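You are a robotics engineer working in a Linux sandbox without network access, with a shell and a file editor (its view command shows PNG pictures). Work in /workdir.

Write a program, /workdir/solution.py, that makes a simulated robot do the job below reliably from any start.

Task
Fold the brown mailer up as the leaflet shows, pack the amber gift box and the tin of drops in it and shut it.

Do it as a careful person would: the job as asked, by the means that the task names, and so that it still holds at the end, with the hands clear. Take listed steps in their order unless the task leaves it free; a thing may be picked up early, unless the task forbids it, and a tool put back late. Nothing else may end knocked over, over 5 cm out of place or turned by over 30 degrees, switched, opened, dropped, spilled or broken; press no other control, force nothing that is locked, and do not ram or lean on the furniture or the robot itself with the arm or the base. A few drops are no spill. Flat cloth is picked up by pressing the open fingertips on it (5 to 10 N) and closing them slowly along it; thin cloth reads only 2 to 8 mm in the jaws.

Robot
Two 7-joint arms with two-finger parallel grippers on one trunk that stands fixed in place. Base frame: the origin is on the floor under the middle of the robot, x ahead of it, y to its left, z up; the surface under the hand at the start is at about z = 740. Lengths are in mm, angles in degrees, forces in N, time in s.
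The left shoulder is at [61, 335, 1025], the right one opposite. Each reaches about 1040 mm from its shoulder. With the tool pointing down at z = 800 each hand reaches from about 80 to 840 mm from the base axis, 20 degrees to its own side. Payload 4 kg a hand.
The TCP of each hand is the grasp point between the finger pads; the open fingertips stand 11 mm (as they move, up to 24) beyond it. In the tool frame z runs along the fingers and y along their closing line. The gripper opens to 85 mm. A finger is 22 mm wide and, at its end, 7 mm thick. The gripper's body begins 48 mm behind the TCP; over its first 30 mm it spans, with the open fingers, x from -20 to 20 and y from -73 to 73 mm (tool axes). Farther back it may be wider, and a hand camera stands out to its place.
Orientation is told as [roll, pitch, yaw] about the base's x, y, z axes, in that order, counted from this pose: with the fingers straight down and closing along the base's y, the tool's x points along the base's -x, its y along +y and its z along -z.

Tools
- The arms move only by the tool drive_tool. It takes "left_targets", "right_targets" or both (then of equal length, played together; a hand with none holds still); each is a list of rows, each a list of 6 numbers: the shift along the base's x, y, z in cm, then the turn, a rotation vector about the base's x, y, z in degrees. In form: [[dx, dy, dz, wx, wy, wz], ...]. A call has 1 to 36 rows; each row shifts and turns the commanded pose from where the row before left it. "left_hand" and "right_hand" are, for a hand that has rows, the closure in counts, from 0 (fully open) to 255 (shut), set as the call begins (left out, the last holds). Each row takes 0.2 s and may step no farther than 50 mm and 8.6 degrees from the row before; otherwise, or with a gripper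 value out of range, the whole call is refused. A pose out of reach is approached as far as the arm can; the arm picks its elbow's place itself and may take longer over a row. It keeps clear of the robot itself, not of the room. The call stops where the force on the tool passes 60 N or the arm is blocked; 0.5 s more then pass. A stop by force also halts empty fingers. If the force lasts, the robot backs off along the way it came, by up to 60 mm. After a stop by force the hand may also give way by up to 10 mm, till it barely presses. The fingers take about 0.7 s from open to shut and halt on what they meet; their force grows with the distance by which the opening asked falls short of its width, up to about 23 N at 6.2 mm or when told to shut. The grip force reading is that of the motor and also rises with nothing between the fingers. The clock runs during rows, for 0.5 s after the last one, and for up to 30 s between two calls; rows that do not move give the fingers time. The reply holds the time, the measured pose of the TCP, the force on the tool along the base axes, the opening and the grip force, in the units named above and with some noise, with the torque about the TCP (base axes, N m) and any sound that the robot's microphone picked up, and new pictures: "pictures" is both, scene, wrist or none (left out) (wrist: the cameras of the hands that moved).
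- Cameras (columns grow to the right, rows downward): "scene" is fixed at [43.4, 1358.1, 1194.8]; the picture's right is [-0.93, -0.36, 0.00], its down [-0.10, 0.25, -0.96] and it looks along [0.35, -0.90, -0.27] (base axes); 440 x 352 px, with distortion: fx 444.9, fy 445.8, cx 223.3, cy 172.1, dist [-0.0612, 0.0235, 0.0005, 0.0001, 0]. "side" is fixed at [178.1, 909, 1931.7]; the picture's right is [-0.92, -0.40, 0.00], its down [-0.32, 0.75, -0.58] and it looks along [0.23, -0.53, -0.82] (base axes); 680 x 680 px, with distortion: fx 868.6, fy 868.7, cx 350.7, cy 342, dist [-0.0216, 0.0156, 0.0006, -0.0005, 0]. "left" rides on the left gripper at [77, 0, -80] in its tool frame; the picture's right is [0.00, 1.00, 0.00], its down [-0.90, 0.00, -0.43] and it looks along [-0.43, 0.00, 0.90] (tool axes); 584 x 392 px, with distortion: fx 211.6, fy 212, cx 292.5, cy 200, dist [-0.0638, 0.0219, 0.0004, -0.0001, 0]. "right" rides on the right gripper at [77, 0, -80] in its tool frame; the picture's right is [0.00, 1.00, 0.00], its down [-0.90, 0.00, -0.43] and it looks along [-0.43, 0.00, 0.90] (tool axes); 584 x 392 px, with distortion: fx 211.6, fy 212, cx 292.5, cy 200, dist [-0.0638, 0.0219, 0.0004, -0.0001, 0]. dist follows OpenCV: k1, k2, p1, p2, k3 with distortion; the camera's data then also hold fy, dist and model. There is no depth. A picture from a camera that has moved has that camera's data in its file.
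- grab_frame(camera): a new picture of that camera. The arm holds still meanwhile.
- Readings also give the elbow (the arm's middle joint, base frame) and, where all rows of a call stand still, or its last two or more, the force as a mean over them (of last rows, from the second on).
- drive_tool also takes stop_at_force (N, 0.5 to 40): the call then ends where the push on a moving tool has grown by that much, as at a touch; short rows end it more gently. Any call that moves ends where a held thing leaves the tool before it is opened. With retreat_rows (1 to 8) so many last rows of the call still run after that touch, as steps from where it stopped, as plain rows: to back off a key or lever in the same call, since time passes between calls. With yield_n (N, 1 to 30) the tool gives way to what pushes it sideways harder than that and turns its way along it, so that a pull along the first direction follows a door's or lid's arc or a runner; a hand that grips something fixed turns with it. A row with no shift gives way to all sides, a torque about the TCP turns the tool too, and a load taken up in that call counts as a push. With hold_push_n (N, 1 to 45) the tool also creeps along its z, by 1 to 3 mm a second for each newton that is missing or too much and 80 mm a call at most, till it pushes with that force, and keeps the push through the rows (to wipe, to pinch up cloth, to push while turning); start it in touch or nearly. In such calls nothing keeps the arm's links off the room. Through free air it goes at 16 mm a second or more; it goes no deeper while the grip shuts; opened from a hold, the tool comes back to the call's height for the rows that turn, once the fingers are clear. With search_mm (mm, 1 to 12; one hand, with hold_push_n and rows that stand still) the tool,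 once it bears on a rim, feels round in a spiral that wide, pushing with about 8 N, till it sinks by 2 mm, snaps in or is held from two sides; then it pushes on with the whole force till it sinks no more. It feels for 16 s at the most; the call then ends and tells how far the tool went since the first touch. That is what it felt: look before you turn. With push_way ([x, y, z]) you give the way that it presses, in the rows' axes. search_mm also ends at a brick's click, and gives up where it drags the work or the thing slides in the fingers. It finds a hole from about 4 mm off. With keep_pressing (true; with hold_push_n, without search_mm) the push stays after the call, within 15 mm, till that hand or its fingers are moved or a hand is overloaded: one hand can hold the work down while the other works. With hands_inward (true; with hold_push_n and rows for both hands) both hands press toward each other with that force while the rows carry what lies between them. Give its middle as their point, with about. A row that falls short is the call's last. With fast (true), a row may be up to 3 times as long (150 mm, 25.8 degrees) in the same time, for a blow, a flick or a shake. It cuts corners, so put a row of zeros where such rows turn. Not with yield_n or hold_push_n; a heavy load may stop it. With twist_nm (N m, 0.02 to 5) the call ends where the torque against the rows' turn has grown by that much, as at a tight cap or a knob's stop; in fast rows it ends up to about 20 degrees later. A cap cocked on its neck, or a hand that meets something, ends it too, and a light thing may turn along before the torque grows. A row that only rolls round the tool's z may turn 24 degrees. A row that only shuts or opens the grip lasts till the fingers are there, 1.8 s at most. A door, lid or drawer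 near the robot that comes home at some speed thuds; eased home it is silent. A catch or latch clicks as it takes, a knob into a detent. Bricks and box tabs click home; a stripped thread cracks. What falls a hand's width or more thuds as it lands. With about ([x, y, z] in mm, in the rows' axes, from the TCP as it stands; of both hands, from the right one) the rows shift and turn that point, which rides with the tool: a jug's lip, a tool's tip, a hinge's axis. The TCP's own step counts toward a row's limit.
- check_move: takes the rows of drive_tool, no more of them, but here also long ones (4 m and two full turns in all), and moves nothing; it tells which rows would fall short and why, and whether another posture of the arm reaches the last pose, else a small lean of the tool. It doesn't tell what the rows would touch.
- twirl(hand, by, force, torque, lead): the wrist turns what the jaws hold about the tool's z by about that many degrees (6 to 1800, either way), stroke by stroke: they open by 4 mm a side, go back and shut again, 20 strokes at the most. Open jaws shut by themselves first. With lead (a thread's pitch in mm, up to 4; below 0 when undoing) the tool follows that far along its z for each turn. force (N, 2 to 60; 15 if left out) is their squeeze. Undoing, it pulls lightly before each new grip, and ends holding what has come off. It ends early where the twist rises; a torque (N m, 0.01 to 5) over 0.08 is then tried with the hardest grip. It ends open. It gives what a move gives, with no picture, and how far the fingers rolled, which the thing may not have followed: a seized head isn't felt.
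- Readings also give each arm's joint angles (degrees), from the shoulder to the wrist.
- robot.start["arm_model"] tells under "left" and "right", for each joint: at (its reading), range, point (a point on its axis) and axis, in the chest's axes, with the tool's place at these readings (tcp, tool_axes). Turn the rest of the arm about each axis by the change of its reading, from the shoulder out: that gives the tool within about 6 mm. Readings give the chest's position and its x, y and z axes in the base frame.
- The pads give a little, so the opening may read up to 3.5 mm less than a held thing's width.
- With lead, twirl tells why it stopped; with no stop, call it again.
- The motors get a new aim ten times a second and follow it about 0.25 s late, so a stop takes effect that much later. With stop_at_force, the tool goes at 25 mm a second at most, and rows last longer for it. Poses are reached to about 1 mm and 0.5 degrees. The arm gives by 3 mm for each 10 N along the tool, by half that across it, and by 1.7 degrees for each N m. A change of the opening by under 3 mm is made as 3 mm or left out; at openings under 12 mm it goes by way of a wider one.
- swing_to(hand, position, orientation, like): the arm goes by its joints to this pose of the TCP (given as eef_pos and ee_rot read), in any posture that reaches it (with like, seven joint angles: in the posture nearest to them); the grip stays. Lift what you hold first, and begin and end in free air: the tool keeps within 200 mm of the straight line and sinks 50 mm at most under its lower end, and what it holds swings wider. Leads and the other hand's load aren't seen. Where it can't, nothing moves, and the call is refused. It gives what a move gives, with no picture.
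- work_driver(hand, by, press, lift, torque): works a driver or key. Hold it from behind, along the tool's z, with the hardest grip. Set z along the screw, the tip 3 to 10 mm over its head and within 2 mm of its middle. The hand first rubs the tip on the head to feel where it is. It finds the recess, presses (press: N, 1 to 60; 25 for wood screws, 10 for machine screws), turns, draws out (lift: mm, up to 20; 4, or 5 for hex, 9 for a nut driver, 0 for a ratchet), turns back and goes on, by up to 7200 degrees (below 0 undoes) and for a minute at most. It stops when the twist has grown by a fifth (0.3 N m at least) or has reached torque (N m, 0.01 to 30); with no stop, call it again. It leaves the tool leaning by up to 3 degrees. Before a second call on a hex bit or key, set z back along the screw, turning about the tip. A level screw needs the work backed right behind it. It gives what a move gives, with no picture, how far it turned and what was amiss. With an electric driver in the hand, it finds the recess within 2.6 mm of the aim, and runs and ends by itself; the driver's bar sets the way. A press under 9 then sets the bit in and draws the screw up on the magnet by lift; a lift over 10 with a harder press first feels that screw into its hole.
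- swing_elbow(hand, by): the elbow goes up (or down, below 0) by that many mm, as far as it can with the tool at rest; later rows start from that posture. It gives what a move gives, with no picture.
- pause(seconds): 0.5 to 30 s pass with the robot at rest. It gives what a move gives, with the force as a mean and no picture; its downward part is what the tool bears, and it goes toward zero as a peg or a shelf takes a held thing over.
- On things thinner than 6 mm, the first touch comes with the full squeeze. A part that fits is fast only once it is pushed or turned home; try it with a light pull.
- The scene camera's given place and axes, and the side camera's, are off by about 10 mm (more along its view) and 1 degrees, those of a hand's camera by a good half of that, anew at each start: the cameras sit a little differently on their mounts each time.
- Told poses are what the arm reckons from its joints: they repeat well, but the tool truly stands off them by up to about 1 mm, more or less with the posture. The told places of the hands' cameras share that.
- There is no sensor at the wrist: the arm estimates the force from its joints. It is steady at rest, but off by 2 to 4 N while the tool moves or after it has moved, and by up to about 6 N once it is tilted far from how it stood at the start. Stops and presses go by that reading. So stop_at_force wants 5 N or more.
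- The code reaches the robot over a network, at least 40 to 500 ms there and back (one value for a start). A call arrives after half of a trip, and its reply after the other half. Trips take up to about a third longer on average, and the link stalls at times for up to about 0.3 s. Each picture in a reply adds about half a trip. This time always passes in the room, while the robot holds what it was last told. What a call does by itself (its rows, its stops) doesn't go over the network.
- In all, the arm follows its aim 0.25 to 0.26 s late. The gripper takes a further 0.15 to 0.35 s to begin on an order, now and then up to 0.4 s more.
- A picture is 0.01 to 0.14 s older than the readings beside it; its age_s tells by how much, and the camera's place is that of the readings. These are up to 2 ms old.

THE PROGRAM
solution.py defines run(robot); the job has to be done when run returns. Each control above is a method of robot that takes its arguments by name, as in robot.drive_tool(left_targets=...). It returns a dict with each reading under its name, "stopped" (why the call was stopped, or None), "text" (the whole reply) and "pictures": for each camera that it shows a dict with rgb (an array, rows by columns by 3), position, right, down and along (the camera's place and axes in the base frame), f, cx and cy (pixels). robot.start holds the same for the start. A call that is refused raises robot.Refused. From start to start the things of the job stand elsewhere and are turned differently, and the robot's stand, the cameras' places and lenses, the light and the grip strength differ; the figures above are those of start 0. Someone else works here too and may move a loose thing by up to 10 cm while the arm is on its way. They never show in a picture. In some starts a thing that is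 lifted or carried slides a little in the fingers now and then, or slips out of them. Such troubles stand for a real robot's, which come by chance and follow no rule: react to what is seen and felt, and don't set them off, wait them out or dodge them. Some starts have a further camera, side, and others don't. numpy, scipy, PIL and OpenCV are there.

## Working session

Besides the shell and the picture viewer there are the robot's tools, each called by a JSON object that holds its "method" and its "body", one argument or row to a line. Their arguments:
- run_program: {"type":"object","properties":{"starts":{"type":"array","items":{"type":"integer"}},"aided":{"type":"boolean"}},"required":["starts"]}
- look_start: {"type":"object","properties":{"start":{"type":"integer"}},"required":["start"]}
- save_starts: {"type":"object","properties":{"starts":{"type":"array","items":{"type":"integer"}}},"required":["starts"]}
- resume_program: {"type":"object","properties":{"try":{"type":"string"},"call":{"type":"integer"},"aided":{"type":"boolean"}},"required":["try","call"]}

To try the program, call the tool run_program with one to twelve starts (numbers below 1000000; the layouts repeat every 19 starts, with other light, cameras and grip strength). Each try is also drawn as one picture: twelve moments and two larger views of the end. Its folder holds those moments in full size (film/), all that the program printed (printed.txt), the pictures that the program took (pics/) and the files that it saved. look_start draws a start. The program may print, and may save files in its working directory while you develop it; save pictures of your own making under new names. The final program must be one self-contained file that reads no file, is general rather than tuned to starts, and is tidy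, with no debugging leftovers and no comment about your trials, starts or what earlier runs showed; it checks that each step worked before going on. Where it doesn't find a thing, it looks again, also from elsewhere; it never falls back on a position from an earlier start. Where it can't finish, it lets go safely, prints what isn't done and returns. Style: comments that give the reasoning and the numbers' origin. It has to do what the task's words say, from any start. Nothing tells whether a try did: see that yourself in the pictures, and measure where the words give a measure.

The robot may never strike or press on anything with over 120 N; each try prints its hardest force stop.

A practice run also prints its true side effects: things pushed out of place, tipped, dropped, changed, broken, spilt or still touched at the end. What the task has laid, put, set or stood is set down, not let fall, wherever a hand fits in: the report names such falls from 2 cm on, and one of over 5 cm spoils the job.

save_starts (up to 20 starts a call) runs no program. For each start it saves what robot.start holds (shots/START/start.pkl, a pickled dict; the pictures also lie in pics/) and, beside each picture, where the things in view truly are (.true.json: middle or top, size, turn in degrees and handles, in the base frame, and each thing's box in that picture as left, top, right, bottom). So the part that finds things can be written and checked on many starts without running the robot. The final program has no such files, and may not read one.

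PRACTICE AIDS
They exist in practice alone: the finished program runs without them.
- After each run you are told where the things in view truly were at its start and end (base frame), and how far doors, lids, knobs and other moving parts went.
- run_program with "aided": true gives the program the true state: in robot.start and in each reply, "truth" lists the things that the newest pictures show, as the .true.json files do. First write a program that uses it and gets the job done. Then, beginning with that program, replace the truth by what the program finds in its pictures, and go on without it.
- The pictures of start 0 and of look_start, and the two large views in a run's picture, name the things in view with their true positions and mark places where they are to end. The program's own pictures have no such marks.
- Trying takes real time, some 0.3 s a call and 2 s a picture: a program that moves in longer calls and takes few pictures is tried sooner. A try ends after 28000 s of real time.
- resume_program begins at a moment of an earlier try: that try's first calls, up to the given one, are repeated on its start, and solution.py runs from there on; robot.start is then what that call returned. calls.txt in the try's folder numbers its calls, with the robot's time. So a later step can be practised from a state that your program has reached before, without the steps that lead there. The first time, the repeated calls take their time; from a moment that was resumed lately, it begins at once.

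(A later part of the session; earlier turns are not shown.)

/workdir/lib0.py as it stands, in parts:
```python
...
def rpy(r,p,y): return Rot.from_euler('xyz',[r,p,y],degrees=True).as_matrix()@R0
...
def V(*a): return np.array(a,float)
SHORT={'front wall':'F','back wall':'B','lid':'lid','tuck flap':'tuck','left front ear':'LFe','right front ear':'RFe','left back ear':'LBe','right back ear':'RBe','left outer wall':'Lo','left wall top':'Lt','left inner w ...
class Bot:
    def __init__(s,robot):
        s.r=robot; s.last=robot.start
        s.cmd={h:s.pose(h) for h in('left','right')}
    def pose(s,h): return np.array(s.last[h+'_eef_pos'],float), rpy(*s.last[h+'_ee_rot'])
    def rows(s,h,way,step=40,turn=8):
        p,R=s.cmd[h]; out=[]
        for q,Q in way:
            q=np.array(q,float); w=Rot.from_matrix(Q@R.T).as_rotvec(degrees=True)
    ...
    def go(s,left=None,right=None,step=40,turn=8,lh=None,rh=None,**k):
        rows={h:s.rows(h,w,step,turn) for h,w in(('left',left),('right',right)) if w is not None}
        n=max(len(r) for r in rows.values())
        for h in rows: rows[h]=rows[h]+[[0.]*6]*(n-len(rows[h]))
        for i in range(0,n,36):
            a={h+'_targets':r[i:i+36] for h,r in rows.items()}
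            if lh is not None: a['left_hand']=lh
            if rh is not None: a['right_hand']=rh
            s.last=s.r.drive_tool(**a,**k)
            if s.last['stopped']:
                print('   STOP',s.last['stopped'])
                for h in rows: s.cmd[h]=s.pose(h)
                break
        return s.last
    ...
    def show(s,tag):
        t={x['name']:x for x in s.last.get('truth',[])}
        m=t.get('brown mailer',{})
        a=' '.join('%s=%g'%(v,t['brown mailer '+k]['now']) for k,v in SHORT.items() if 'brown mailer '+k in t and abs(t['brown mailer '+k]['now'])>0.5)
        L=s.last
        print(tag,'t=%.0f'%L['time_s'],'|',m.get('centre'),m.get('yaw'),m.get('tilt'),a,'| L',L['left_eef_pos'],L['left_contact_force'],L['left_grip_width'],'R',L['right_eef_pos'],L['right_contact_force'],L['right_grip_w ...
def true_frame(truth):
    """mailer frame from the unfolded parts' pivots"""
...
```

{"method": "run_program", "body": {
  "starts": [5,8],
  "aided": true
}}

```text
start 5: the program ran to its end; ended at 76 s after 18 calls; force stops 0; side effects: gift mailer is still touched; gift mailer right side is still touched; picture: runs/007_start5/film.png
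truly, at the start (base frame, mm): brown mailer middle [431.0, -50.0, 741.0], turned -89.0 degrees; amber gift box middle [655.0, 203.0, 751.0], turned -127.0 degrees; brown mailer inside top [435.0, -50.0, 743.0], turned -89.0 degrees; tin of drops middle [607.0, -255.0, 750.0], turned -81.0 degrees; brown mailer left inner wall middle [427.0, 167.0, 741.0], turned to 0.0 degrees (shut 90.0, open 0.0); brown mailer right back ear middle [533.0, -183.0, 741.0], turned to 0.0 degrees (shut 90.0, open 0.0); brown mailer right inner wall middle [435.0, -266.0, 741.0], turned to 0.0 degrees (shut 90.0, open 0.0); brown mailer left wall top middle [427.0, 130.0, 741.0], turned to 0.0 degrees (shut 90.0, open 0.0); brown mailer left back ear middle [527.0, 87.0, 741.0], turned to 0.0 degrees (shut 90.0, open 0.0); brown mailer right wall top middle [434.0, -230.0, 741.0], turned to 0.0 degrees (shut 90.0, open 0.0); brown mailer left outer wall middle [428.0, 93.0, 741.0], turned to 0.0 degrees (shut 90.0, open 0.0); brown mailer right lid wing middle [634.0, -168.0, 741.0], turned to 0.0 degrees (shut 90.0, open 0.0); brown mailer right outer wall middle [434.0, -192.0, 741.0], turned to 0.0 degrees (shut 90.0, open 0.0); brown mailer left lid wing middle [629.0, 77.0, 741.0], turned to 0.0 degrees (shut 90.0, open 0.0); brown mailer left front ear middle [329.0, 83.0, 741.0], turned to -0.0 degrees (shut 90.0, open 0.0); brown mailer right front ear middle [334.0, -187.0, 741.0], turned to -0.0 degrees (shut 90.0, open 0.0)
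truly, at the end (base frame, mm): brown mailer middle [433.0, -49.0, 741.0], turned -89.0 degrees; amber gift box middle [655.0, 203.0, 751.0], turned -127.0 degrees; brown mailer inside top [437.0, -49.0, 743.0], turned -89.0 degrees; tin of drops middle [607.0, -255.0, 750.0], turned -81.0 degrees; brown mailer right outer wall middle [434.0, -192.0, 741.0], turned to -0.0 degrees (shut 90.0, open 0.0); brown mailer right wall top middle [435.0, -229.0, 741.0], turned to 0.0 degrees (shut 90.0, open 0.0); brown mailer front wall middle [333.0, -50.0, 742.0], turned to 0.6 degrees (shut 90.0, open 0.0); brown mailer left front ear middle [333.0, 85.0, 742.0], turned to -0.0 degrees (shut 90.0, open 0.0); brown mailer right back ear middle [534.0, -183.0, 741.0], turned to 0.0 degrees (shut 90.0, open 0.0); brown mailer right front ear middle [335.0, -185.0, 742.0], turned to 0.0 degrees (shut 90.0, open 0.0); brown mailer right inner wall middle [435.0, -266.0, 742.0], turned to -0.0 degrees (shut 90.0, open 0.0); brown mailer back wall middle [534.0, -48.0, 741.0], turned to -0.0 degrees (shut 90.0, open 0.0); brown mailer left outer wall middle [432.0, 93.0, 741.0], turned to -0.0 degrees (shut 90.0, open 0.0); brown mailer left wall top middle [431.0, 130.0, 741.0], turned to 0.0 degrees (shut 90.0, open 0.0); brown mailer right lid wing middle [635.0, -170.0, 742.0], turned to 0.0 degrees (shut 90.0, open 0.0); brown mailer left inner wall middle [431.0, 167.0, 741.0], turned to -0.0 degrees (shut 90.0, open 0.0)
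truly, parts that move: brown mailer left inner wall turns from 90 (shut) to 0 (open) degrees: 0 at the start, 0 to 0 on the way, -0 at the end; brown mailer right back ear turns from 90 (shut) to 0 (open) degrees: 0 at the start, 0 to 0 on the way, 0 at the end; brown mailer right inner wall turns from 90 (shut) to 0 (open) degrees: 0 at the start, 0 to 0 on the way, -0 at the end; brown mailer left wall top turns from 90 (shut) to 0 (open) degrees: 0 at the start, 0 to 0 on the way, 0 at the end; brown mailer left back ear turns from 90 (shut) to 0 (open) degrees: 0 at the start, 0 to 0 on the way, 0 at the end; brown mailer right wall top turns from 90 (shut) to 0 (open) degrees: 0 at the start, 0 to 0 on the way, 0 at the end; brown mailer left outer wall turns from 90 (shut) to 0 (open) degrees: 0 at the start, 0 to 0 on the way, -0 at the end; brown mailer right lid wing turns from 90 (shut) to 0 (open) degrees: 0 at the start, 0 to 0 on the way, 0 at the end
press t=4 | [431.0, -50.0, 741.0] -89.0 0  | L [275.6, 6.6, 764.6] [0.0, 0.9, 1.3] 0.0 R [437.9, -149.4, 753.5] [-2.0, -3.9, 11.6] 85.6
edge t=5 | [433.0, -50.0, 741.0] -89.0 0  | L [286.2, 7.7, 764.4] [-4.5, 0.4, 1.3] 0.0 R [438.9, -149.1, 753.5] [-1.0, -1.2, 11.0] 85.6
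carry20 t=7 | [433.0, -49.0, 741.0] -89.0 0 F=0.6 | L [291.7, 6.7, 786.8] [0.7, -0.5, 0.3] 0.0 R [439.2, -149.0, 753.4] [-0.8, -0.9, 10.6] 85.6
carry40 t=8 | [433.0, -49.0, 741.0] -89.0 0 F=0.6 | L [302.8, 7.5, 805.5] [-0.5, 0.2, -0.6] 0.0 R [439.2, -149.0, 753.4] [-0.9, -0.9, 11.0] 85.6
carry60 t=9 | [433.0, -49.0, 741.0] -89.0 0 F=0.6 | L [319.5, 7.8, 820.8] [0.4, -0.2, 0.7] 0.0 R [439.2, -149.0, 753.4] [-0.8, -0.9, 11.3] 85.6
carry80 t=11 | [433.0, -49.0, 741.0] -89.0 0 F=0.6 | L [340.3, 8.2, 828.1] [0.3, 0.3, 0.6] 0.0 R [439.2, -149.0, 753.4] [-0.6, -0.9, 10.8] 85.6
rel t=14 | [433.0, -49.0, 741.0] -89.0 0 F=0.6 | L [273.7, 6.9, 778.5] [0.4, 0.1, 1.5] 0.0 R [439.2, -149.0, 753.4] [-0.8, -0.9, 11.0] 85.6
rel5 t=19 | [433.0, -49.0, 741.0] -89.0 0 F=0.6 | L [273.9, 6.7, 778.8] [0.5, 0.0, 1.6] 0.0 R [439.2, -149.0, 753.4] [-0.6, -0.6, 10.9] 85.6
push90 t=23 | [433.0, -49.0, 741.0] -89.0 0 F=0.6 | L [350.9, 9.1, 815.7] [-0.5, 0.3, 0.7] 0.0 R [439.2, -149.0, 753.4] [-0.8, -0.6, 10.7] 85.6
  rel t=24 | [433.0, -49.0, 741.0] -89.0 0 F=0.6 | L [325.7, 7.6, 807.5] [0.5, -0.8, 0.6] 0.0 R [439.2, -149.0, 753.4] [-0.8, -0.7, 10.9] 85.6
push105 t=29 | [433.0, -49.0, 741.0] -89.0 0 F=0.6 | L [363.9, 9.6, 813.5] [-0.6, 0.1, 0.8] 0.0 R [439.2, -149.0, 753.4] [-0.5, -0.7, 10.9] 85.6
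  rel t=30 | [433.0, -49.0, 741.0] -89.0 0 F=0.6 | L [322.6, 8.1, 805.4] [1.6, 0.1, 0.3] 0.0 R [439.2, -149.0, 753.4] [-0.6, -0.6, 10.7] 85.6
push120 t=35 | [433.0, -49.0, 741.0] -89.0 0 F=0.6 | L [376.8, 9.3, 809.3] [0.3, -0.8, 1.1] 0.0 R [439.2, -149.0, 753.4] [-0.6, -0.6, 10.6] 85.6
  rel t=37 | [433.0, -49.0, 741.0] -89.0 0 F=0.6 | L [326.0, 8.0, 808.0] [1.8, -0.5, 0.6] 0.0 R [439.2, -149.0, 753.4] [-0.6, -0.5, 10.8] 85.6
push135 t=43 | [433.0, -49.0, 741.0] -89.0 0 F=0.6 | L [386.9, 9.8, 801.6] [0.2, 0.9, 1.3] 0.0 R [439.2, -149.0, 753.4] [-0.8, -0.8, 10.9] 85.6
  rel t=45 | [433.0, -49.0, 741.0] -89.0 0 F=0.6 | L [322.4, 8.5, 805.1] [1.6, 0.4, 1.1] 0.0 R [439.2, -148.9, 753.4] [-0.4, -0.5, 10.6] 85.6
  rel30 t=76 | [433.0, -49.0, 741.0] -89.0 0 F=0.6 | L [322.6, 8.5, 804.9] [1.1, 0.3, 1.0] 0.0 R [439.2, -148.9, 753.4] [-0.5, -0.5, 10.5] 85.6

start 8: the program ran to its end; ended at 77 s after 18 calls; force stops 0; side effects: gift mailer is still touched; gift mailer right side is still touched; picture: runs/007_start8/film.png
truly, at the start (base frame, mm): brown mailer middle [412.0, 84.0, 741.0], turned -98.0 degrees; amber gift box middle [599.0, 293.0, 751.0], turned -24.0 degrees; brown mailer inside top [416.0, 83.0, 743.0], turned -98.0 degrees; tin of drops middle [470.0, -227.0, 750.0], turned 62.0 degrees; brown mailer left back ear middle [530.0, 203.0, 741.0], turned to 0.0 degrees (shut 90.0, open 0.0); brown mailer left outer wall middle [433.0, 225.0, 741.0], turned to 0.0 degrees (shut 90.0, open 0.0); brown mailer left wall top middle [438.0, 262.0, 741.0], turned to 0.0 degrees (shut 90.0, open 0.0); brown mailer right back ear middle [491.0, -64.0, 741.0], turned to 0.0 degrees (shut 90.0, open 0.0); brown mailer left inner wall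 middle [444.0, 298.0, 741.0], turned to 0.0 degrees (shut 90.0, open 0.0); brown mailer right lid wing middle [593.0, -66.0, 741.0], turned to 0.0 degrees (shut 90.0, open 0.0); brown mailer right wall top middle [386.0, -94.0, 741.0], turned to 0.0 degrees (shut 90.0, open 0.0); brown mailer right inner wall middle [381.0, -131.0, 741.0], turned to 0.0 degrees (shut 90.0, open 0.0); brown mailer left lid wing middle [628.0, 176.0, 741.0], turned to 0.0 degrees (shut 90.0, open 0.0); brown mailer right outer wall middle [392.0, -57.0, 741.0], turned to 0.0 degrees (shut 90.0, open 0.0); brown mailer left front ear middle [334.0, 232.0, 741.0], turned to -0.0 degrees (shut 90.0, open 0.0); brown mailer back wall middle [512.0, 69.0, 741.0], turned to -0.0 degrees (shut 90.0, open 0.0)
truly, at the end (base frame, mm): brown mailer middle [414.0, 84.0, 741.0], turned -99.0 degrees; amber gift box middle [599.0, 293.0, 751.0], turned -24.0 degrees; brown mailer inside top [418.0, 83.0, 743.0], turned -99.0 degrees; tin of drops middle [470.0, -227.0, 750.0], turned 62.0 degrees; brown mailer right outer wall middle [393.0, -57.0, 741.0], turned to -0.0 degrees (shut 90.0, open 0.0); brown mailer right wall top middle [387.0, -94.0, 741.0], turned to 0.0 degrees (shut 90.0, open 0.0); brown mailer front wall middle [315.0, 99.0, 742.0], turned to 1.0 degrees (shut 90.0, open 0.0); brown mailer left front ear middle [336.0, 232.0, 742.0], turned to -0.0 degrees (shut 90.0, open 0.0); brown mailer right back ear middle [492.0, -65.0, 742.0], turned to 0.0 degrees (shut 90.0, open 0.0); brown mailer right front ear middle [296.0, -34.0, 742.0], turned to -0.0 degrees (shut 90.0, open 0.0); brown mailer right inner wall middle [381.0, -130.0, 742.0], turned to -0.0 degrees (shut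 90.0, open 0.0); brown mailer back wall middle [514.0, 69.0, 741.0], turned to -0.0 degrees (shut 90.0, open 0.0); brown mailer left outer wall middle [436.0, 225.0, 741.0], turned to -0.0 degrees (shut 90.0, open 0.0); brown mailer left wall top middle [441.0, 262.0, 741.0], turned to -0.0 degrees (shut 90.0, open 0.0); brown mailer right lid wing middle [594.0, -68.0, 742.0], turned to 0.0 degrees (shut 90.0, open 0.0); brown mailer left inner wall middle [447.0, 298.0, 741.0], turned to 0.0 degrees (shut 90.0, open 0.0)
truly, parts that move: brown mailer left back ear turns from 90 (shut) to 0 (open) degrees: 0 at the start, 0 to 0 on the way, 0 at the end; brown mailer left outer wall turns from 90 (shut) to 0 (open) degrees: 0 at the start, 0 to 0 on the way, -0 at the end; brown mailer left wall top turns from 90 (shut) to 0 (open) degrees: 0 at the start, 0 to 0 on the way, -0 at the end; brown mailer right back ear turns from 90 (shut) to 0 (open) degrees: 0 at the start, 0 to 0 on the way, 0 at the end; brown mailer left inner wall turns from 90 (shut) to 0 (open) degrees: 0 at the start, 0 to 0 on the way, 0 at the end; brown mailer right lid wing turns from 90 (shut) to 0 (open) degrees: 0 at the start, 0 to 0 on the way, 0 at the end; brown mailer right wall top turns from 90 (shut) to 0 (open) degrees: 0 at the start, 0 to 0 on the way, 0 at the end; brown mailer right inner wall turns from 90 (shut) to 0 (open) degrees: 0 at the start, 0 to 0 on the way, -0 at the end
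press t=4 | [412.0, 84.0, 741.0] -98.0 0  | L [268.7, 165.5, 763.8] [2.5, 0.6, 3.1] 0.0 R [402.7, -15.8, 753.5] [-2.5, -2.2, 13.5] 85.8
edge t=6 | [414.0, 84.0, 741.0] -99.0 0  | L [279.3, 164.2, 763.9] [-1.3, 0.7, 3.2] 0.0 R [403.3, -15.6, 753.5] [-1.6, -1.8, 12.9] 85.8
carry20 t=8 | [414.0, 84.0, 741.0] -99.0 0 F=1 | L [285.2, 162.6, 786.4] [1.6, -0.6, 0.2] 0.0 R [403.5, -15.6, 753.5] [-1.2, -1.5, 12.7] 85.8
carry40 t=9 | [414.0, 84.0, 741.0] -99.0 0 F=1 | L [295.0, 161.1, 805.3] [0.8, -2.3, 0.5] 0.0 R [403.5, -15.6, 753.5] [-1.2, -1.6, 13.0] 85.8
carry60 t=11 | [414.0, 84.0, 741.0] -99.0 0 F=1 | L [311.5, 158.9, 819.7] [0.6, -0.9, -0.2] 0.0 R [403.5, -15.6, 753.5] [-1.3, -1.5, 12.8] 85.8
carry80 t=12 | [414.0, 84.0, 741.0] -99.0 0 F=1 | L [331.7, 155.8, 827.3] [1.8, -0.6, 1.1] 0.0 R [403.5, -15.6, 753.5] [-1.1, -1.5, 12.4] 85.8
rel t=15 | [414.0, 84.0, 741.0] -99.0 0 F=1 | L [266.0, 165.6, 778.5] [2.9, -0.7, 1.7] 0.0 R [403.5, -15.5, 753.5] [-1.2, -1.6, 12.6] 85.8
rel5 t=21 | [414.0, 84.0, 741.0] -99.0 0 F=1 | L [266.2, 165.5, 778.6] [2.9, -0.7, 1.5] 0.0 R [403.5, -15.5, 753.5] [-1.2, -1.5, 12.6] 85.8
push90 t=24 | [414.0, 84.0, 741.0] -99.0 0 F=1 | L [342.6, 154.2, 814.7] [1.7, -0.7, 1.1] 0.0 R [403.5, -15.5, 753.5] [-1.2, -1.7, 12.7] 85.8
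  rel t=26 | [414.0, 84.0, 741.0] -99.0 0 F=1 | L [318.1, 158.0, 807.3] [2.8, -0.2, 0.1] 0.0 R [403.5, -15.5, 753.5] [-1.3, -1.9, 12.7] 85.8
push105 t=30 | [414.0, 84.0, 741.0] -99.0 0 F=1 | L [355.2, 152.6, 812.9] [-0.6, -1.7, 2.0] 0.0 R [403.5, -15.5, 753.5] [-1.3, -1.5, 12.8] 85.8
  rel t=32 | [414.0, 84.0, 741.0] -99.0 0 F=1 | L [314.0, 158.4, 804.8] [1.8, 0.6, 0.8] 0.0 R [403.5, -15.5, 753.5] [-1.3, -1.5, 12.8] 85.8
push120 t=37 | [414.0, 84.0, 741.0] -99.0 0 F=1 | L [367.5, 151.3, 808.4] [0.6, -0.3, 1.1] 0.0 R [403.5, -15.5, 753.5] [-1.3, -1.6, 12.2] 85.8
  rel t=39 | [414.0, 84.0, 741.0] -99.0 0 F=1 | L [317.8, 158.2, 807.5] [3.0, -1.5, 0.5] 0.0 R [403.5, -15.5, 753.5] [-1.2, -1.6, 12.6] 85.8
push135 t=44 | [414.0, 84.0, 741.0] -99.0 0 F=1 | L [378.2, 149.1, 800.7] [1.4, -0.3, 1.1] 0.0 R [403.5, -15.5, 753.5] [-1.2, -1.5, 12.7] 85.8
  rel t=47 | [414.0, 84.0, 741.0] -99.0 0 F=1 | L [314.4, 159.2, 804.8] [2.9, -0.5, 1.3] 0.0 R [403.5, -15.5, 753.5] [-1.2, -1.4, 12.7] 85.8
  rel30 t=77 | [414.0, 84.0, 741.0] -99.0 0 F=1 | L [314.3, 159.1, 804.8] [2.8, -0.3, 1.6] 0.0 R [403.5, -15.4, 753.5] [-1.1, -1.4, 12.6] 85.8
```

```bash
cd /workdir; for d in $(ls -d runs/* | tail -2); do echo $d; cut -c1-170 $d/printed.txt; done
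```

```text
runs/007_start5
press t=4 | [431.0, -50.0, 741.0] -89.0 0  | L [275.6, 6.6, 764.6] [0.0, 0.9, 1.3] 0.0 R [437.9, -149.4, 753.5] [-2.0, -3.9, 11.6] 85.6
edge t=5 | [433.0, -50.0, 741.0] -89.0 0  | L [286.2, 7.7, 764.4] [-4.5, 0.4, 1.3] 0.0 R [438.9, -149.1, 753.5] [-1.0, -1.2, 11.0] 85.6
carry20 t=7 | [433.0, -49.0, 741.0] -89.0 0 F=0.6 | L [291.7, 6.7, 786.8] [0.7, -0.5, 0.3] 0.0 R [439.2, -149.0, 753.4] [-0.8, -0.9, 10.6] 85.6
carry40 t=8 | [433.0, -49.0, 741.0] -89.0 0 F=0.6 | L [302.8, 7.5, 805.5] [-0.5, 0.2, -0.6] 0.0 R [439.2, -149.0, 753.4] [-0.9, -0.9, 11.0] 85.6
carry60 t=9 | [433.0, -49.0, 741.0] -89.0 0 F=0.6 | L [319.5, 7.8, 820.8] [0.4, -0.2, 0.7] 0.0 R [439.2, -149.0, 753.4] [-0.8, -0.9, 11.3] 85.6
carry80 t=11 | [433.0, -49.0, 741.0] -89.0 0 F=0.6 | L [340.3, 8.2, 828.1] [0.3, 0.3, 0.6] 0.0 R [439.2, -149.0, 753.4] [-0.6, -0.9, 10.8] 85.6
rel t=14 | [433.0, -49.0, 741.0] -89.0 0 F=0.6 | L [273.7, 6.9, 778.5] [0.4, 0.1, 1.5] 0.0 R [439.2, -149.0, 753.4] [-0.8, -0.9, 11.0] 85.6
rel5 t=19 | [433.0, -49.0, 741.0] -89.0 0 F=0.6 | L [273.9, 6.7, 778.8] [0.5, 0.0, 1.6] 0.0 R [439.2, -149.0, 753.4] [-0.6, -0.6, 10.9] 85.6
push90 t=23 | [433.0, -49.0, 741.0] -89.0 0 F=0.6 | L [350.9, 9.1, 815.7] [-0.5, 0.3, 0.7] 0.0 R [439.2, -149.0, 753.4] [-0.8, -0.6, 10.7] 85.6
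  rel t=24 | [433.0, -49.0, 741.0] -89.0 0 F=0.6 | L [325.7, 7.6, 807.5] [0.5, -0.8, 0.6] 0.0 R [439.2, -149.0, 753.4] [-0.8, -0.7, 10.9] 85.6
push105 t=29 | [433.0, -49.0, 741.0] -89.0 0 F=0.6 | L [363.9, 9.6, 813.5] [-0.6, 0.1, 0.8] 0.0 R [439.2, -149.0, 753.4] [-0.5, -0.7, 10.9] 85.6
  rel t=30 | [433.0, -49.0, 741.0] -89.0 0 F=0.6 | L [322.6, 8.1, 805.4] [1.6, 0.1, 0.3] 0.0 R [439.2, -149.0, 753.4] [-0.6, -0.6, 10.7] 85.6
push120 t=35 | [433.0, -49.0, 741.0] -89.0 0 F=0.6 | L [376.8, 9.3, 809.3] [0.3, -0.8, 1.1] 0.0 R [439.2, -149.0, 753.4] [-0.6, -0.6, 10.6] 85.6
  rel t=37 | [433.0, -49.0, 741.0] -89.0 0 F=0.6 | L [326.0, 8.0, 808.0] [1.8, -0.5, 0.6] 0.0 R [439.2, -149.0, 753.4] [-0.6, -0.5, 10.8] 85.6
push135 t=43 | [433.0, -49.0, 741.0] -89.0 0 F=0.6 | L [386.9, 9.8, 801.6] [0.2, 0.9, 1.3] 0.0 R [439.2, -149.0, 753.4] [-0.8, -0.8, 10.9] 85.6
  rel t=45 | [433.0, -49.0, 741.0] -89.0 0 F=0.6 | L [322.4, 8.5, 805.1] [1.6, 0.4, 1.1] 0.0 R [439.2, -148.9, 753.4] [-0.4, -0.5, 10.6] 85.6
  rel30 t=76 | [433.0, -49.0, 741.0] -89.0 0 F=0.6 | L [322.6, 8.5, 804.9] [1.1, 0.3, 1.0] 0.0 R [439.2, -148.9, 753.4] [-0.5, -0.5, 10.5] 85.6
runs/007_start8
press t=4 | [412.0, 84.0, 741.0] -98.0 0  | L [268.7, 165.5, 763.8] [2.5, 0.6, 3.1] 0.0 R [402.7, -15.8, 753.5] [-2.5, -2.2, 13.5] 85.8
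edge t=6 | [414.0, 84.0, 741.0] -99.0 0  | L [279.3, 164.2, 763.9] [-1.3, 0.7, 3.2] 0.0 R [403.3, -15.6, 753.5] [-1.6, -1.8, 12.9] 85.8
carry20 t=8 | [414.0, 84.0, 741.0] -99.0 0 F=1 | L [285.2, 162.6, 786.4] [1.6, -0.6, 0.2] 0.0 R [403.5, -15.6, 753.5] [-1.2, -1.5, 12.7] 85.8
carry40 t=9 | [414.0, 84.0, 741.0] -99.0 0 F=1 | L [295.0, 161.1, 805.3] [0.8, -2.3, 0.5] 0.0 R [403.5, -15.6, 753.5] [-1.2, -1.6, 13.0] 85.8
carry60 t=11 | [414.0, 84.0, 741.0] -99.0 0 F=1 | L [311.5, 158.9, 819.7] [0.6, -0.9, -0.2] 0.0 R [403.5, -15.6, 753.5] [-1.3, -1.5, 12.8] 85.8
carry80 t=12 | [414.0, 84.0, 741.0] -99.0 0 F=1 | L [331.7, 155.8, 827.3] [1.8, -0.6, 1.1] 0.0 R [403.5, -15.6, 753.5] [-1.1, -1.5, 12.4] 85.8
rel t=15 | [414.0, 84.0, 741.0] -99.0 0 F=1 | L [266.0, 165.6, 778.5] [2.9, -0.7, 1.7] 0.0 R [403.5, -15.5, 753.5] [-1.2, -1.6, 12.6] 85.8
rel5 t=21 | [414.0, 84.0, 741.0] -99.0 0 F=1 | L [266.2, 165.5, 778.6] [2.9, -0.7, 1.5] 0.0 R [403.5, -15.5, 753.5] [-1.2, -1.5, 12.6] 85.8
push90 t=24 | [414.0, 84.0, 741.0] -99.0 0 F=1 | L [342.6, 154.2, 814.7] [1.7, -0.7, 1.1] 0.0 R [403.5, -15.5, 753.5] [-1.2, -1.7, 12.7] 85.8
  rel t=26 | [414.0, 84.0, 741.0] -99.0 0 F=1 | L [318.1, 158.0, 807.3] [2.8, -0.2, 0.1] 0.0 R [403.5, -15.5, 753.5] [-1.3, -1.9, 12.7] 85.8
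push105 t=30 | [414.0, 84.0, 741.0] -99.0 0 F=1 | L [355.2, 152.6, 812.9] [-0.6, -1.7, 2.0] 0.0 R [403.5, -15.5, 753.5] [-1.3, -1.5, 12.8] 85.8
  rel t=32 | [414.0, 84.0, 741.0] -99.0 0 F=1 | L [314.0, 158.4, 804.8] [1.8, 0.6, 0.8] 0.0 R [403.5, -15.5, 753.5] [-1.3, -1.5, 12.8] 85.8
push120 t=37 | [414.0, 84.0, 741.0] -99.0 0 F=1 | L [367.5, 151.3, 808.4] [0.6, -0.3, 1.1] 0.0 R [403.5, -15.5, 753.5] [-1.3, -1.6, 12.2] 85.8
  rel t=39 | [414.0, 84.0, 741.0] -99.0 0 F=1 | L [317.8, 158.2, 807.5] [3.0, -1.5, 0.5] 0.0 R [403.5, -15.5, 753.5] [-1.2, -1.6, 12.6] 85.8
push135 t=44 | [414.0, 84.0, 741.0] -99.0 0 F=1 | L [378.2, 149.1, 800.7] [1.4, -0.3, 1.1] 0.0 R [403.5, -15.5, 753.5] [-1.2, -1.5, 12.7] 85.8
  rel t=47 | [414.0, 84.0, 741.0] -99.0 0 F=1 | L [314.4, 159.2, 804.8] [2.9, -0.5, 1.3] 0.0 R [403.5, -15.5, 753.5] [-1.2, -1.4, 12.7] 85.8
  rel30 t=77 | [414.0, 84.0, 741.0] -99.0 0 F=1 | L [314.3, 159.1, 804.8] [2.8, -0.3, 1.6] 0.0 R [403.5, -15.4, 753.5] [-1.1, -1.4, 12.6] 85.8
```

```bash
cd /workdir; python3 - <<'E'
s=open('lib0.py').read()
s=s.replace("        print(tag,'t=%.0f'%L['time_s'],'|',m.get('centre'),m.get('yaw'),m.get('tilt'),a,'| L',L['left_eef_pos'],L['left_contact_force'],L['left_grip_width'],'R',L['right_eef_pos'],L['right_contact_force'],L['right_grip_width'])",
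"""        f=lambda v:','.join('%.0f'%x for x in v); g=lambda v:','.join('%.1f'%x for x in v)
        log(tag,'|',f(m.get('centre',[])),m.get('yaw'),m.get('tilt'),a,'| L',g(L['left_contact_force']),'R',g(L['right_contact_force']))""")
s=s.replace("class Bot:","def log(*a):\n    with open('log.txt','a') as f: print(*a,file=f)\nclass Bot:").replace("print('   STOP'","log('   STOP'")
open('lib0.py','w').write(s)
E
cat > lg <<'E'
#!/bin/bash
# newest run's logs
n=$(ls -d /workdir/runs/* | sed 's/.*\///; s/_.*//' | sort -n | tail -1)
for d in /workdir/runs/${n}_*; do echo "== $d"; cat $d/log.txt 2>/dev/null; done
E
chmod +x lg
cat lib0.py > solution.py; cat >> solution.py <<'E'
def run(robot):
    b=Bot(robot)
    c,yaw,M=true_frame(robot.start['truth'])
    W=lambda u,v,z: c+M@V(u,v,z)
    R=rpy(-10,0,yaw+90); Rr=rpy(40,0,yaw+90)
    def K(v,z,u=-35): return (W(u,v,z)-R@V(-11,7,24),R)
    H=lambda z:(W(-30,58,z)-Rr@V(0,-7,24),Rr)
    b.go(left=[K(-143,30)],right=[H(30)],lh=255,rh=255,pictures='both')
    b.go(left=[K(-143,0.3)],right=[H(-8)],step=10); b.show('press')
    b.go(left=[K(-127,0.3)],step=5); b.show('edge')
    def pol(th,r=60.3,off=0):
        t=np.radians(th); return K(-66.7-r*np.cos(t)-off*np.sin(t),1.5+r*np.sin(t)-off*np.cos(t))
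    for a in (0,10,20,30,40,50,60):
        b.go(left=[pol(t,off=1.0) for t in (a+5,a+10)]); b.show('carry%d'%(a+10))
    b.go(left=[pol(70,75),pol(45,80),K(-145,15)],step=10); b.show('rel')
    b.last=robot.pause(seconds=5); b.show('rel5')
    for th in (90,105,120,135):
        b.go(left=[K(-135,40),pol(60,50,1.5)]+[pol(t,50,1.5) for t in range(65,th+1,5)],step=10); b.show('push%d'%th)
        b.go(left=[pol(t,50,1.5) for t in range(th,50,-10)],step=10); b.show('  rel')
    b.last=robot.pause(seconds=20); b.show('  rel20')
E
```

```text
(no output)
```

{"method": "run_program", "body": {
  "starts": [5],
  "aided": true
}}

```text
start 5: the program ran to its end; ended at 69 s after 21 calls; force stops 0; side effects: gift mailer is still touched; gift mailer back is still touched; picture: runs/008_start5/film.png
truly, at the start (base frame, mm): brown mailer middle [431.0, -50.0, 741.0], turned -89.0 degrees; amber gift box middle [655.0, 203.0, 751.0], turned -127.0 degrees; brown mailer inside top [435.0, -50.0, 743.0], turned -89.0 degrees; tin of drops middle [607.0, -255.0, 750.0], turned -81.0 degrees; brown mailer left inner wall middle [427.0, 167.0, 741.0], turned to 0.0 degrees (shut 90.0, open 0.0); brown mailer right back ear middle [533.0, -183.0, 741.0], turned to 0.0 degrees (shut 90.0, open 0.0); brown mailer right inner wall middle [435.0, -266.0, 741.0], turned to 0.0 degrees (shut 90.0, open 0.0); brown mailer left wall top middle [427.0, 130.0, 741.0], turned to 0.0 degrees (shut 90.0, open 0.0); brown mailer left back ear middle [527.0, 87.0, 741.0], turned to 0.0 degrees (shut 90.0, open 0.0); brown mailer right wall top middle [434.0, -230.0, 741.0], turned to 0.0 degrees (shut 90.0, open 0.0); brown mailer left outer wall middle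 [428.0, 93.0, 741.0], turned to 0.0 degrees (shut 90.0, open 0.0); brown mailer right lid wing middle [634.0, -168.0, 741.0], turned to 0.0 degrees (shut 90.0, open 0.0); brown mailer right outer wall middle [434.0, -192.0, 741.0], turned to 0.0 degrees (shut 90.0, open 0.0); brown mailer left lid wing middle [629.0, 77.0, 741.0], turned to 0.0 degrees (shut 90.0, open 0.0); brown mailer left front ear middle [329.0, 83.0, 741.0], turned to -0.0 degrees (shut 90.0, open 0.0); brown mailer right front ear middle [334.0, -187.0, 741.0], turned to -0.0 degrees (shut 90.0, open 0.0)
truly, at the end (base frame, mm): brown mailer middle [435.0, -49.0, 741.0], turned -89.0 degrees; amber gift box middle [655.0, 203.0, 751.0], turned -127.0 degrees; brown mailer inside top [439.0, -48.0, 743.0], turned -89.0 degrees; tin of drops middle [607.0, -255.0, 750.0], turned -81.0 degrees; brown mailer back wall middle [536.0, -47.0, 741.0], turned to 0.0 degrees (shut 90.0, open 0.0); brown mailer front wall middle [335.0, -50.0, 742.0], turned to 0.1 degrees (shut 90.0, open 0.0); brown mailer left front ear middle [334.0, 85.0, 742.0], turned to 0.0 degrees (shut 90.0, open 0.0); brown mailer left back ear middle [532.0, 88.0, 742.0], turned to 0.0 degrees (shut 90.0, open 0.0); brown mailer left outer wall middle [433.0, 94.0, 742.0], turned to 0.2 degrees (shut 90.0, open 0.0); brown mailer lid middle [635.0, -45.0, 742.0], turned to 0.0 degrees (shut 90.0, open 0.0); brown mailer right back ear middle [537.0, -182.0, 742.0], turned to 0.0 degrees (shut 90.0, open 0.0); brown mailer left wall top middle [432.0, 131.0, 742.0], turned to -0.0 degrees (shut 90.0, open 0.0); brown mailer right outer wall middle [438.0, -191.0, 742.0], turned to 0.2 degrees (shut 90.0, open 0.0); brown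 mailer left lid wing middle [634.0, 77.0, 742.0], turned to 0.0 degrees (shut 90.0, open 0.0); brown mailer right front ear middle [338.0, -185.0, 742.0], turned to 0.0 degrees (shut 90.0, open 0.0); brown mailer right lid wing middle [638.0, -168.0, 742.0], turned to 0.0 degrees (shut 90.0, open 0.0)
truly, parts that move: brown mailer left inner wall turns from 90 (shut) to 0 (open) degrees: 0 at the start, 0 to 0 on the way, -0 at the end; brown mailer right back ear turns from 90 (shut) to 0 (open) degrees: 0 at the start, 0 to 0 on the way, 0 at the end; brown mailer right inner wall turns from 90 (shut) to 0 (open) degrees: 0 at the start, 0 to 0 on the way, 0 at the end; brown mailer left wall top turns from 90 (shut) to 0 (open) degrees: 0 at the start, 0 to 0 on the way, -0 at the end; brown mailer left back ear turns from 90 (shut) to 0 (open) degrees: 0 at the start, 0 to 0 on the way, 0 at the end; brown mailer right wall top turns from 90 (shut) to 0 (open) degrees: 0 at the start, 0 to 0 on the way, 0 at the end; brown mailer left outer wall turns from 90 (shut) to 0 (open) degrees: 0 at the start, 0 to 0.5 on the way, 0.2 at the end; brown mailer right lid wing turns from 90 (shut) to 0 (open) degrees: 0 at the start, 0 to 0 on the way, 0 at the end
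```

```bash
cd /workdir; ./lg
```

```text
== /workdir/runs/008_start5
press | 431,-49,742 -89.0 0  | L 0.4,-1.0,0.3 R -2.0,-3.4,17.6
edge | 434,-49,742 -89.0 0  | L -7.5,0.5,3.0 R 1.3,-1.1,16.8
carry10 | 434,-49,742 -89.0 1 F=5.6 B=0.7 | L -7.4,-0.2,-0.8 R 1.7,-1.1,17.0
carry20 | 435,-49,744 -89.0 3 F=9 B=2.6 | L -7.9,-1.2,-1.5 R 3.3,-0.5,16.6
carry30 | 436,-49,741 -89.0 0  | L 3.3,0.7,0.7 R 4.3,-0.1,14.0
carry40 | 436,-49,741 -89.0 0  | L 0.8,-0.3,0.5 R 4.5,-0.4,14.4
carry50 | 436,-49,741 -89.0 0  | L -1.6,0.0,0.2 R 4.4,-0.2,14.5
carry60 | 436,-49,741 -89.0 0  | L -1.1,0.1,-0.1 R 4.4,-0.4,14.4
carry70 | 436,-49,741 -89.0 0  | L -0.6,0.0,1.2 R 4.5,-0.2,14.4
rel | 436,-49,741 -89.0 0  | L 0.8,-0.2,1.6 R 4.5,0.0,14.6
rel5 | 436,-49,741 -89.0 0  | L 0.7,0.0,1.6 R 4.2,0.0,14.4
push90 | 436,-49,741 -89.0 0  | L -0.5,-0.6,0.1 R 4.1,-0.1,14.7
  rel | 436,-49,741 -89.0 0  | L -0.1,0.4,1.1 R 4.3,0.0,14.4
push105 | 435,-49,741 -89.0 0  | L 0.4,-0.6,0.5 R 4.3,-0.1,14.2
  rel | 435,-49,741 -89.0 0  | L 0.7,-0.8,0.7 R 4.3,-0.1,14.3
push120 | 435,-49,741 -89.0 0  | L 0.2,-1.1,0.6 R 4.3,0.1,14.3
  rel | 435,-49,741 -89.0 0  | L -0.3,0.2,-0.1 R 4.0,0.2,14.4
push135 | 435,-49,741 -89.0 0  | L -0.6,-0.5,0.9 R 4.2,0.1,14.4
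  rel | 435,-49,741 -89.0 0  | L 0.9,0.6,1.1 R 4.1,0.0,14.3
  rel20 | 435,-49,741 -89.0 0  | L 0.7,0.6,1.0 R 4.2,0.2,14.3
```

```bash
cd /workdir; cat lib0.py > solution.py; cat >> solution.py <<'E'
def run(robot):
    b=Bot(robot)
    c,yaw,M=true_frame(robot.start['truth'])
    W=lambda u,v,z: c+M@V(u,v,z)
    R=rpy(-15,0,yaw+90); Rr=rpy(-30,0,yaw-90)
    def K(v,z,u=-35): return (W(u,v,z)-R@V(-11,7,24),R)
    H=lambda z,v=0:(W(-25,v,z)-Rr@V(0,7,24),Rr)
    p=b.cmd['right'][0]
    b.go(right=[(p,rpy(0,0,-90)),(p,rpy(0,0,-179))])
    b.go(left=[K(-143,30)],right=[H(30)],lh=255,rh=255,pictures='both')
    b.go(left=[K(-143,0.3)],right=[H(-15)],step=10); b.show('press'); log(b.last['right_eef_pos'],b.cmd['right'][0],b.last['right_joint angles'])
    b.go(left=[K(-129,0.3)],step=5); b.show('edge')
    b.go(left=[K(-123,0.3)],step=5); b.show('edge'); log(b.last['left_eef_pos'],b.cmd['left'][0])
    def pol(th,r=56.3,off=0):
        t=np.radians(th); return K(-66.7-r*np.cos(t)-off*np.sin(t),1.5+r*np.sin(t)-off*np.cos(t))
    for a in (0,10,20,30,40,50,60):
        b.go(left=[pol(t,56.3+a/15,off=1.0) for t in (a+5,a+10)]); b.show('carry%d'%(a+10))
    b.go(left=[pol(70,75),pol(45,80),K(-145,15)],step=10); b.show('rel')
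    b.last=robot.pause(seconds=5); b.show('rel5')
    b.go(right=[H(20),H(20,30),H(-10,30)],step=10)
    for th in (90,105,120):
        b.go(left=[K(-135,40),pol(60,50,1.5)]+[pol(t,50,1.5) for t in range(65,th+1,5)],step=10); b.show('push%d'%th)
        b.go(left=[pol(t,50,1.5) for t in range(th,50,-10)],step=10); b.show('  rel')
    b.last=robot.pause(seconds=20); b.show('  rel20')
    b.go(right=[H(20,30),H(20,0),H(-10,0)],step=10); b.show('press')
    b.go(right=[H(-10,20)],step=3); b.show('drag')
    b.go(right=[H(-10,-10)],step=3); b.show('drag')
E
```

```text
(no output)
```

{"method": "run_program", "body": {
  "starts": [5],
  "aided": true
}}

```text
start 5: the program ran to its end; ended at 75 s after 25 calls; force stops 0; side effects: gift mailer is still touched; picture: runs/009_start5/film.png
truly, at the start (base frame, mm): brown mailer middle [431.0, -50.0, 741.0], turned -89.0 degrees; amber gift box middle [655.0, 203.0, 751.0], turned -127.0 degrees; brown mailer inside top [435.0, -50.0, 743.0], turned -89.0 degrees; tin of drops middle [607.0, -255.0, 750.0], turned -81.0 degrees; brown mailer left inner wall middle [427.0, 167.0, 741.0], turned to 0.0 degrees (shut 90.0, open 0.0); brown mailer right back ear middle [533.0, -183.0, 741.0], turned to 0.0 degrees (shut 90.0, open 0.0); brown mailer right inner wall middle [435.0, -266.0, 741.0], turned to 0.0 degrees (shut 90.0, open 0.0); brown mailer left wall top middle [427.0, 130.0, 741.0], turned to 0.0 degrees (shut 90.0, open 0.0); brown mailer left back ear middle [527.0, 87.0, 741.0], turned to 0.0 degrees (shut 90.0, open 0.0); brown mailer right wall top middle [434.0, -230.0, 741.0], turned to 0.0 degrees (shut 90.0, open 0.0); brown mailer left outer wall middle [428.0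, 93.0, 741.0], turned to 0.0 degrees (shut 90.0, open 0.0); brown mailer right lid wing middle [634.0, -168.0, 741.0], turned to 0.0 degrees (shut 90.0, open 0.0); brown mailer right outer wall middle [434.0, -192.0, 741.0], turned to 0.0 degrees (shut 90.0, open 0.0); brown mailer left lid wing middle [629.0, 77.0, 741.0], turned to 0.0 degrees (shut 90.0, open 0.0); brown mailer left front ear middle [329.0, 83.0, 741.0], turned to -0.0 degrees (shut 90.0, open 0.0); brown mailer right front ear middle [334.0, -187.0, 741.0], turned to -0.0 degrees (shut 90.0, open 0.0)
truly, at the end (base frame, mm): brown mailer middle [434.0, -48.0, 741.0], turned -89.0 degrees; amber gift box middle [655.0, 203.0, 751.0], turned -127.0 degrees; brown mailer inside top [438.0, -48.0, 743.0], turned -89.0 degrees; tin of drops middle [607.0, -255.0, 750.0], turned -81.0 degrees; brown mailer front wall middle [334.0, -50.0, 742.0], turned to 0.1 degrees (shut 90.0, open 0.0); brown mailer back wall middle [535.0, -47.0, 741.0], turned to 0.0 degrees (shut 90.0, open 0.0); brown mailer left front ear middle [333.0, 85.0, 742.0], turned to 0.0 degrees (shut 90.0, open 0.0); brown mailer left outer wall middle [432.0, 94.0, 742.0], turned to 0.0 degrees (shut 90.0, open 0.0); brown mailer left back ear middle [531.0, 88.0, 742.0], turned to 0.0 degrees (shut 90.0, open 0.0); brown mailer right outer wall middle [437.0, -191.0, 741.0], turned to 0.0 degrees (shut 90.0, open 0.0); brown mailer left wall top middle [431.0, 132.0, 742.0], turned to -0.0 degrees (shut 90.0, open 0.0); brown mailer right front ear middle [337.0, -185.0, 742.0], turned to 0.0 degrees (shut 90.0, open 0.0); brown mailer right back ear middle [536.0, -182.0, 741.0], turned to 0.0 degrees (shut 90.0, open 0.0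); brown mailer right wall top middle [437.0, -228.0, 742.0], turned to -0.0 degrees (shut 90.0, open 0.0); brown mailer left inner wall middle [430.0, 168.0, 742.0], turned to -0.0 degrees (shut 90.0, open 0.0); brown mailer lid middle [634.0, -45.0, 741.0], turned to -0.0 degrees (shut 90.0, open 0.0)
truly, parts that move: brown mailer left inner wall turns from 90 (shut) to 0 (open) degrees: 0 at the start, 0 to 0 on the way, -0 at the end; brown mailer right back ear turns from 90 (shut) to 0 (open) degrees: 0 at the start, 0 to 0 on the way, 0 at the end; brown mailer right inner wall turns from 90 (shut) to 0 (open) degrees: 0 at the start, 0 to 0 on the way, 0 at the end; brown mailer left wall top turns from 90 (shut) to 0 (open) degrees: 0 at the start, 0 to 0 on the way, -0 at the end; brown mailer left back ear turns from 90 (shut) to 0 (open) degrees: 0 at the start, 0 to 0 on the way, 0 at the end; brown mailer right wall top turns from 90 (shut) to 0 (open) degrees: 0 at the start, 0 to 0 on the way, -0 at the end; brown mailer left outer wall turns from 90 (shut) to 0 (open) degrees: 0 at the start, 0 to 0 on the way, 0 at the end; brown mailer right lid wing turns from 90 (shut) to 0 (open) degrees: 0 at the start, 0 to 0 on the way, 0 at the end
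```

```bash
cd /workdir; ./lg
```

```text
== /workdir/runs/009_start5
press | 431,-50,741 -89.0 0  | L 0.2,-0.5,1.3 R -4.2,-6.7,31.9
[430.4, -30.6, 764.1] [430.34633796 -30.65565938 749.28460969] [-3.4, 51.2, -35.6, 115.3, -11.6, 9.6, -5.9]
edge | 431,-50,741 -89.0 0  | L -7.0,-1.0,1.4 R -4.1,-6.6,31.7
edge | 434,-50,741 -89.0 0  | L -12.5,0.3,3.5 R -0.9,-4.5,30.0
[288.2, -17.1, 764.4] [296.0742767  -17.85706331 765.29395315]
carry10 | 435,-49,741 -89.0 0 F=7.7 | L -10.1,-0.9,-1.1 R 0.3,-4.0,30.4
carry20 | 435,-49,741 -89.0 0  | L -0.1,0.1,1.4 R 0.4,-3.8,30.3
carry30 | 435,-49,741 -89.0 0  | L -0.5,-0.5,0.2 R 0.1,-4.0,31.2
carry40 | 435,-49,741 -89.0 0  | L 0.4,0.3,0.5 R 0.0,-3.6,30.5
carry50 | 435,-49,741 -89.0 0  | L -0.2,-0.2,0.5 R 0.1,-3.9,31.1
carry60 | 435,-49,741 -89.0 0  | L 0.0,-0.5,0.6 R 0.1,-3.6,30.6
carry70 | 435,-49,741 -89.0 0  | L 0.6,-0.8,0.5 R 0.1,-3.5,30.7
rel | 435,-49,741 -89.0 0  | L 0.2,-0.7,0.7 R 0.0,-3.8,30.8
rel5 | 435,-49,741 -89.0 0  | L 0.3,-0.7,0.6 R 0.1,-3.6,30.7
push90 | 433,-50,741 -89.0 0  | L -0.2,-0.2,0.6 R -1.9,-2.1,19.9
  rel | 433,-50,741 -89.0 0  | L 0.8,-0.6,0.7 R -1.9,-2.0,20.0
push105 | 433,-50,741 -89.0 0  | L -0.6,-1.2,0.6 R -1.8,-1.8,20.1
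  rel | 433,-50,741 -89.0 0  | L 0.6,-0.8,1.6 R -1.9,-1.9,20.2
push120 | 433,-49,741 -89.0 0  | L 0.0,-0.5,0.1 R -1.7,-1.8,20.0
  rel | 433,-49,741 -89.0 0  | L 1.0,-0.6,0.2 R -1.8,-2.0,20.1
  rel20 | 433,-49,741 -89.0 0  | L 0.9,-0.7,0.0 R -1.6,-1.5,19.8
press | 433,-49,741 -89.0 0  | L 0.9,-0.9,0.4 R -1.8,-2.8,20.0
drag | 447,-47,741 -89.0 0  | L 0.9,-0.7,0.3 R -9.7,-1.8,22.0
drag | 434,-48,742 -89.0 0  | L 1.1,-0.8,0.3 R 9.2,0.2,15.6
```

```bash
cd /workdir; cat lib0.py > solution.py; cat >> solution.py <<'E'
def run(robot):
    b=Bot(robot)
    c,yaw,M=true_frame(robot.start['truth'])
    W=lambda u,v,z: c+M@V(u,v,z)
    R=rpy(-10,-25,yaw+90); Rr=rpy(-30,0,yaw-90)
    def K(v,z,u=-45): return (W(u,v,z)-R@V(-11,7,24),R)
    H=lambda z,v=0:(W(-10,v,z)-Rr@V(0,7,24),Rr)
    p=b.cmd['right'][0]
    b.go(right=[(p,rpy(0,0,-90)),(p,rpy(0,0,-179))])
    b.go(right=[H(30,20)],lh=255,rh=255)
    b.go(right=[H(-3,20)],step=10); b.go(right=[H(-3,-25)],step=5); b.go(right=[H(20,-25)]); b.show('slid')
    b.last=robot.grab_frame(camera='right')|{k:v for k,v in b.last.items() if k!='truth'}
    c,yaw,M=true_frame(b.last['truth']); log(c,yaw)
    b.go(left=[K(-150,30)],right=[H(30,20)],lh=255,rh=255,pictures='both')
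    b.go(left=[K(-135,-20)],right=[H(-15,20)],step=10); b.show('press')
    def face(th,ov=4):
        t=np.radians(th); return K(-66.7-68.6*np.cos(t)+22*0.42+ov*0.9,68.6*np.sin(t)-22*0.9+ov*0.42)
    def pol(th,r=50,off=1.5):
        t=np.radians(th); return K(-66.7-r*np.cos(t)-off*np.sin(t),1.5+r*np.sin(t)-off*np.cos(t))
    def rd(tag):
        b.last=robot.pause(seconds=1); b.show(tag)
    for a in (0,5,10,15,20,25,30,40,50):
        b.go(left=[face(a,6)],step=3); rd('face%d'%a)
    b.go(left=[K(-150,20)],step=10); rd('  rel')
    b.go(left=[face(30,0),face(45,2)],step=10)
    for th in (60,75,90,105,120):
        b.go(left=[pol(t) for t in range(55,th+1,5)],step=10); rd('push%d'%th)
        b.go(left=[pol(t) for t in range(th,th-11,-5)],step=10); rd('  back10')
        b.go(left=[pol(t,50,3+max(0,55-t)) for t in range(th-10,th-56,-15)],step=10); rd('  rel')
    b.last=robot.pause(seconds=20); b.show('  rel20')
E
```

```text
(no output)
```

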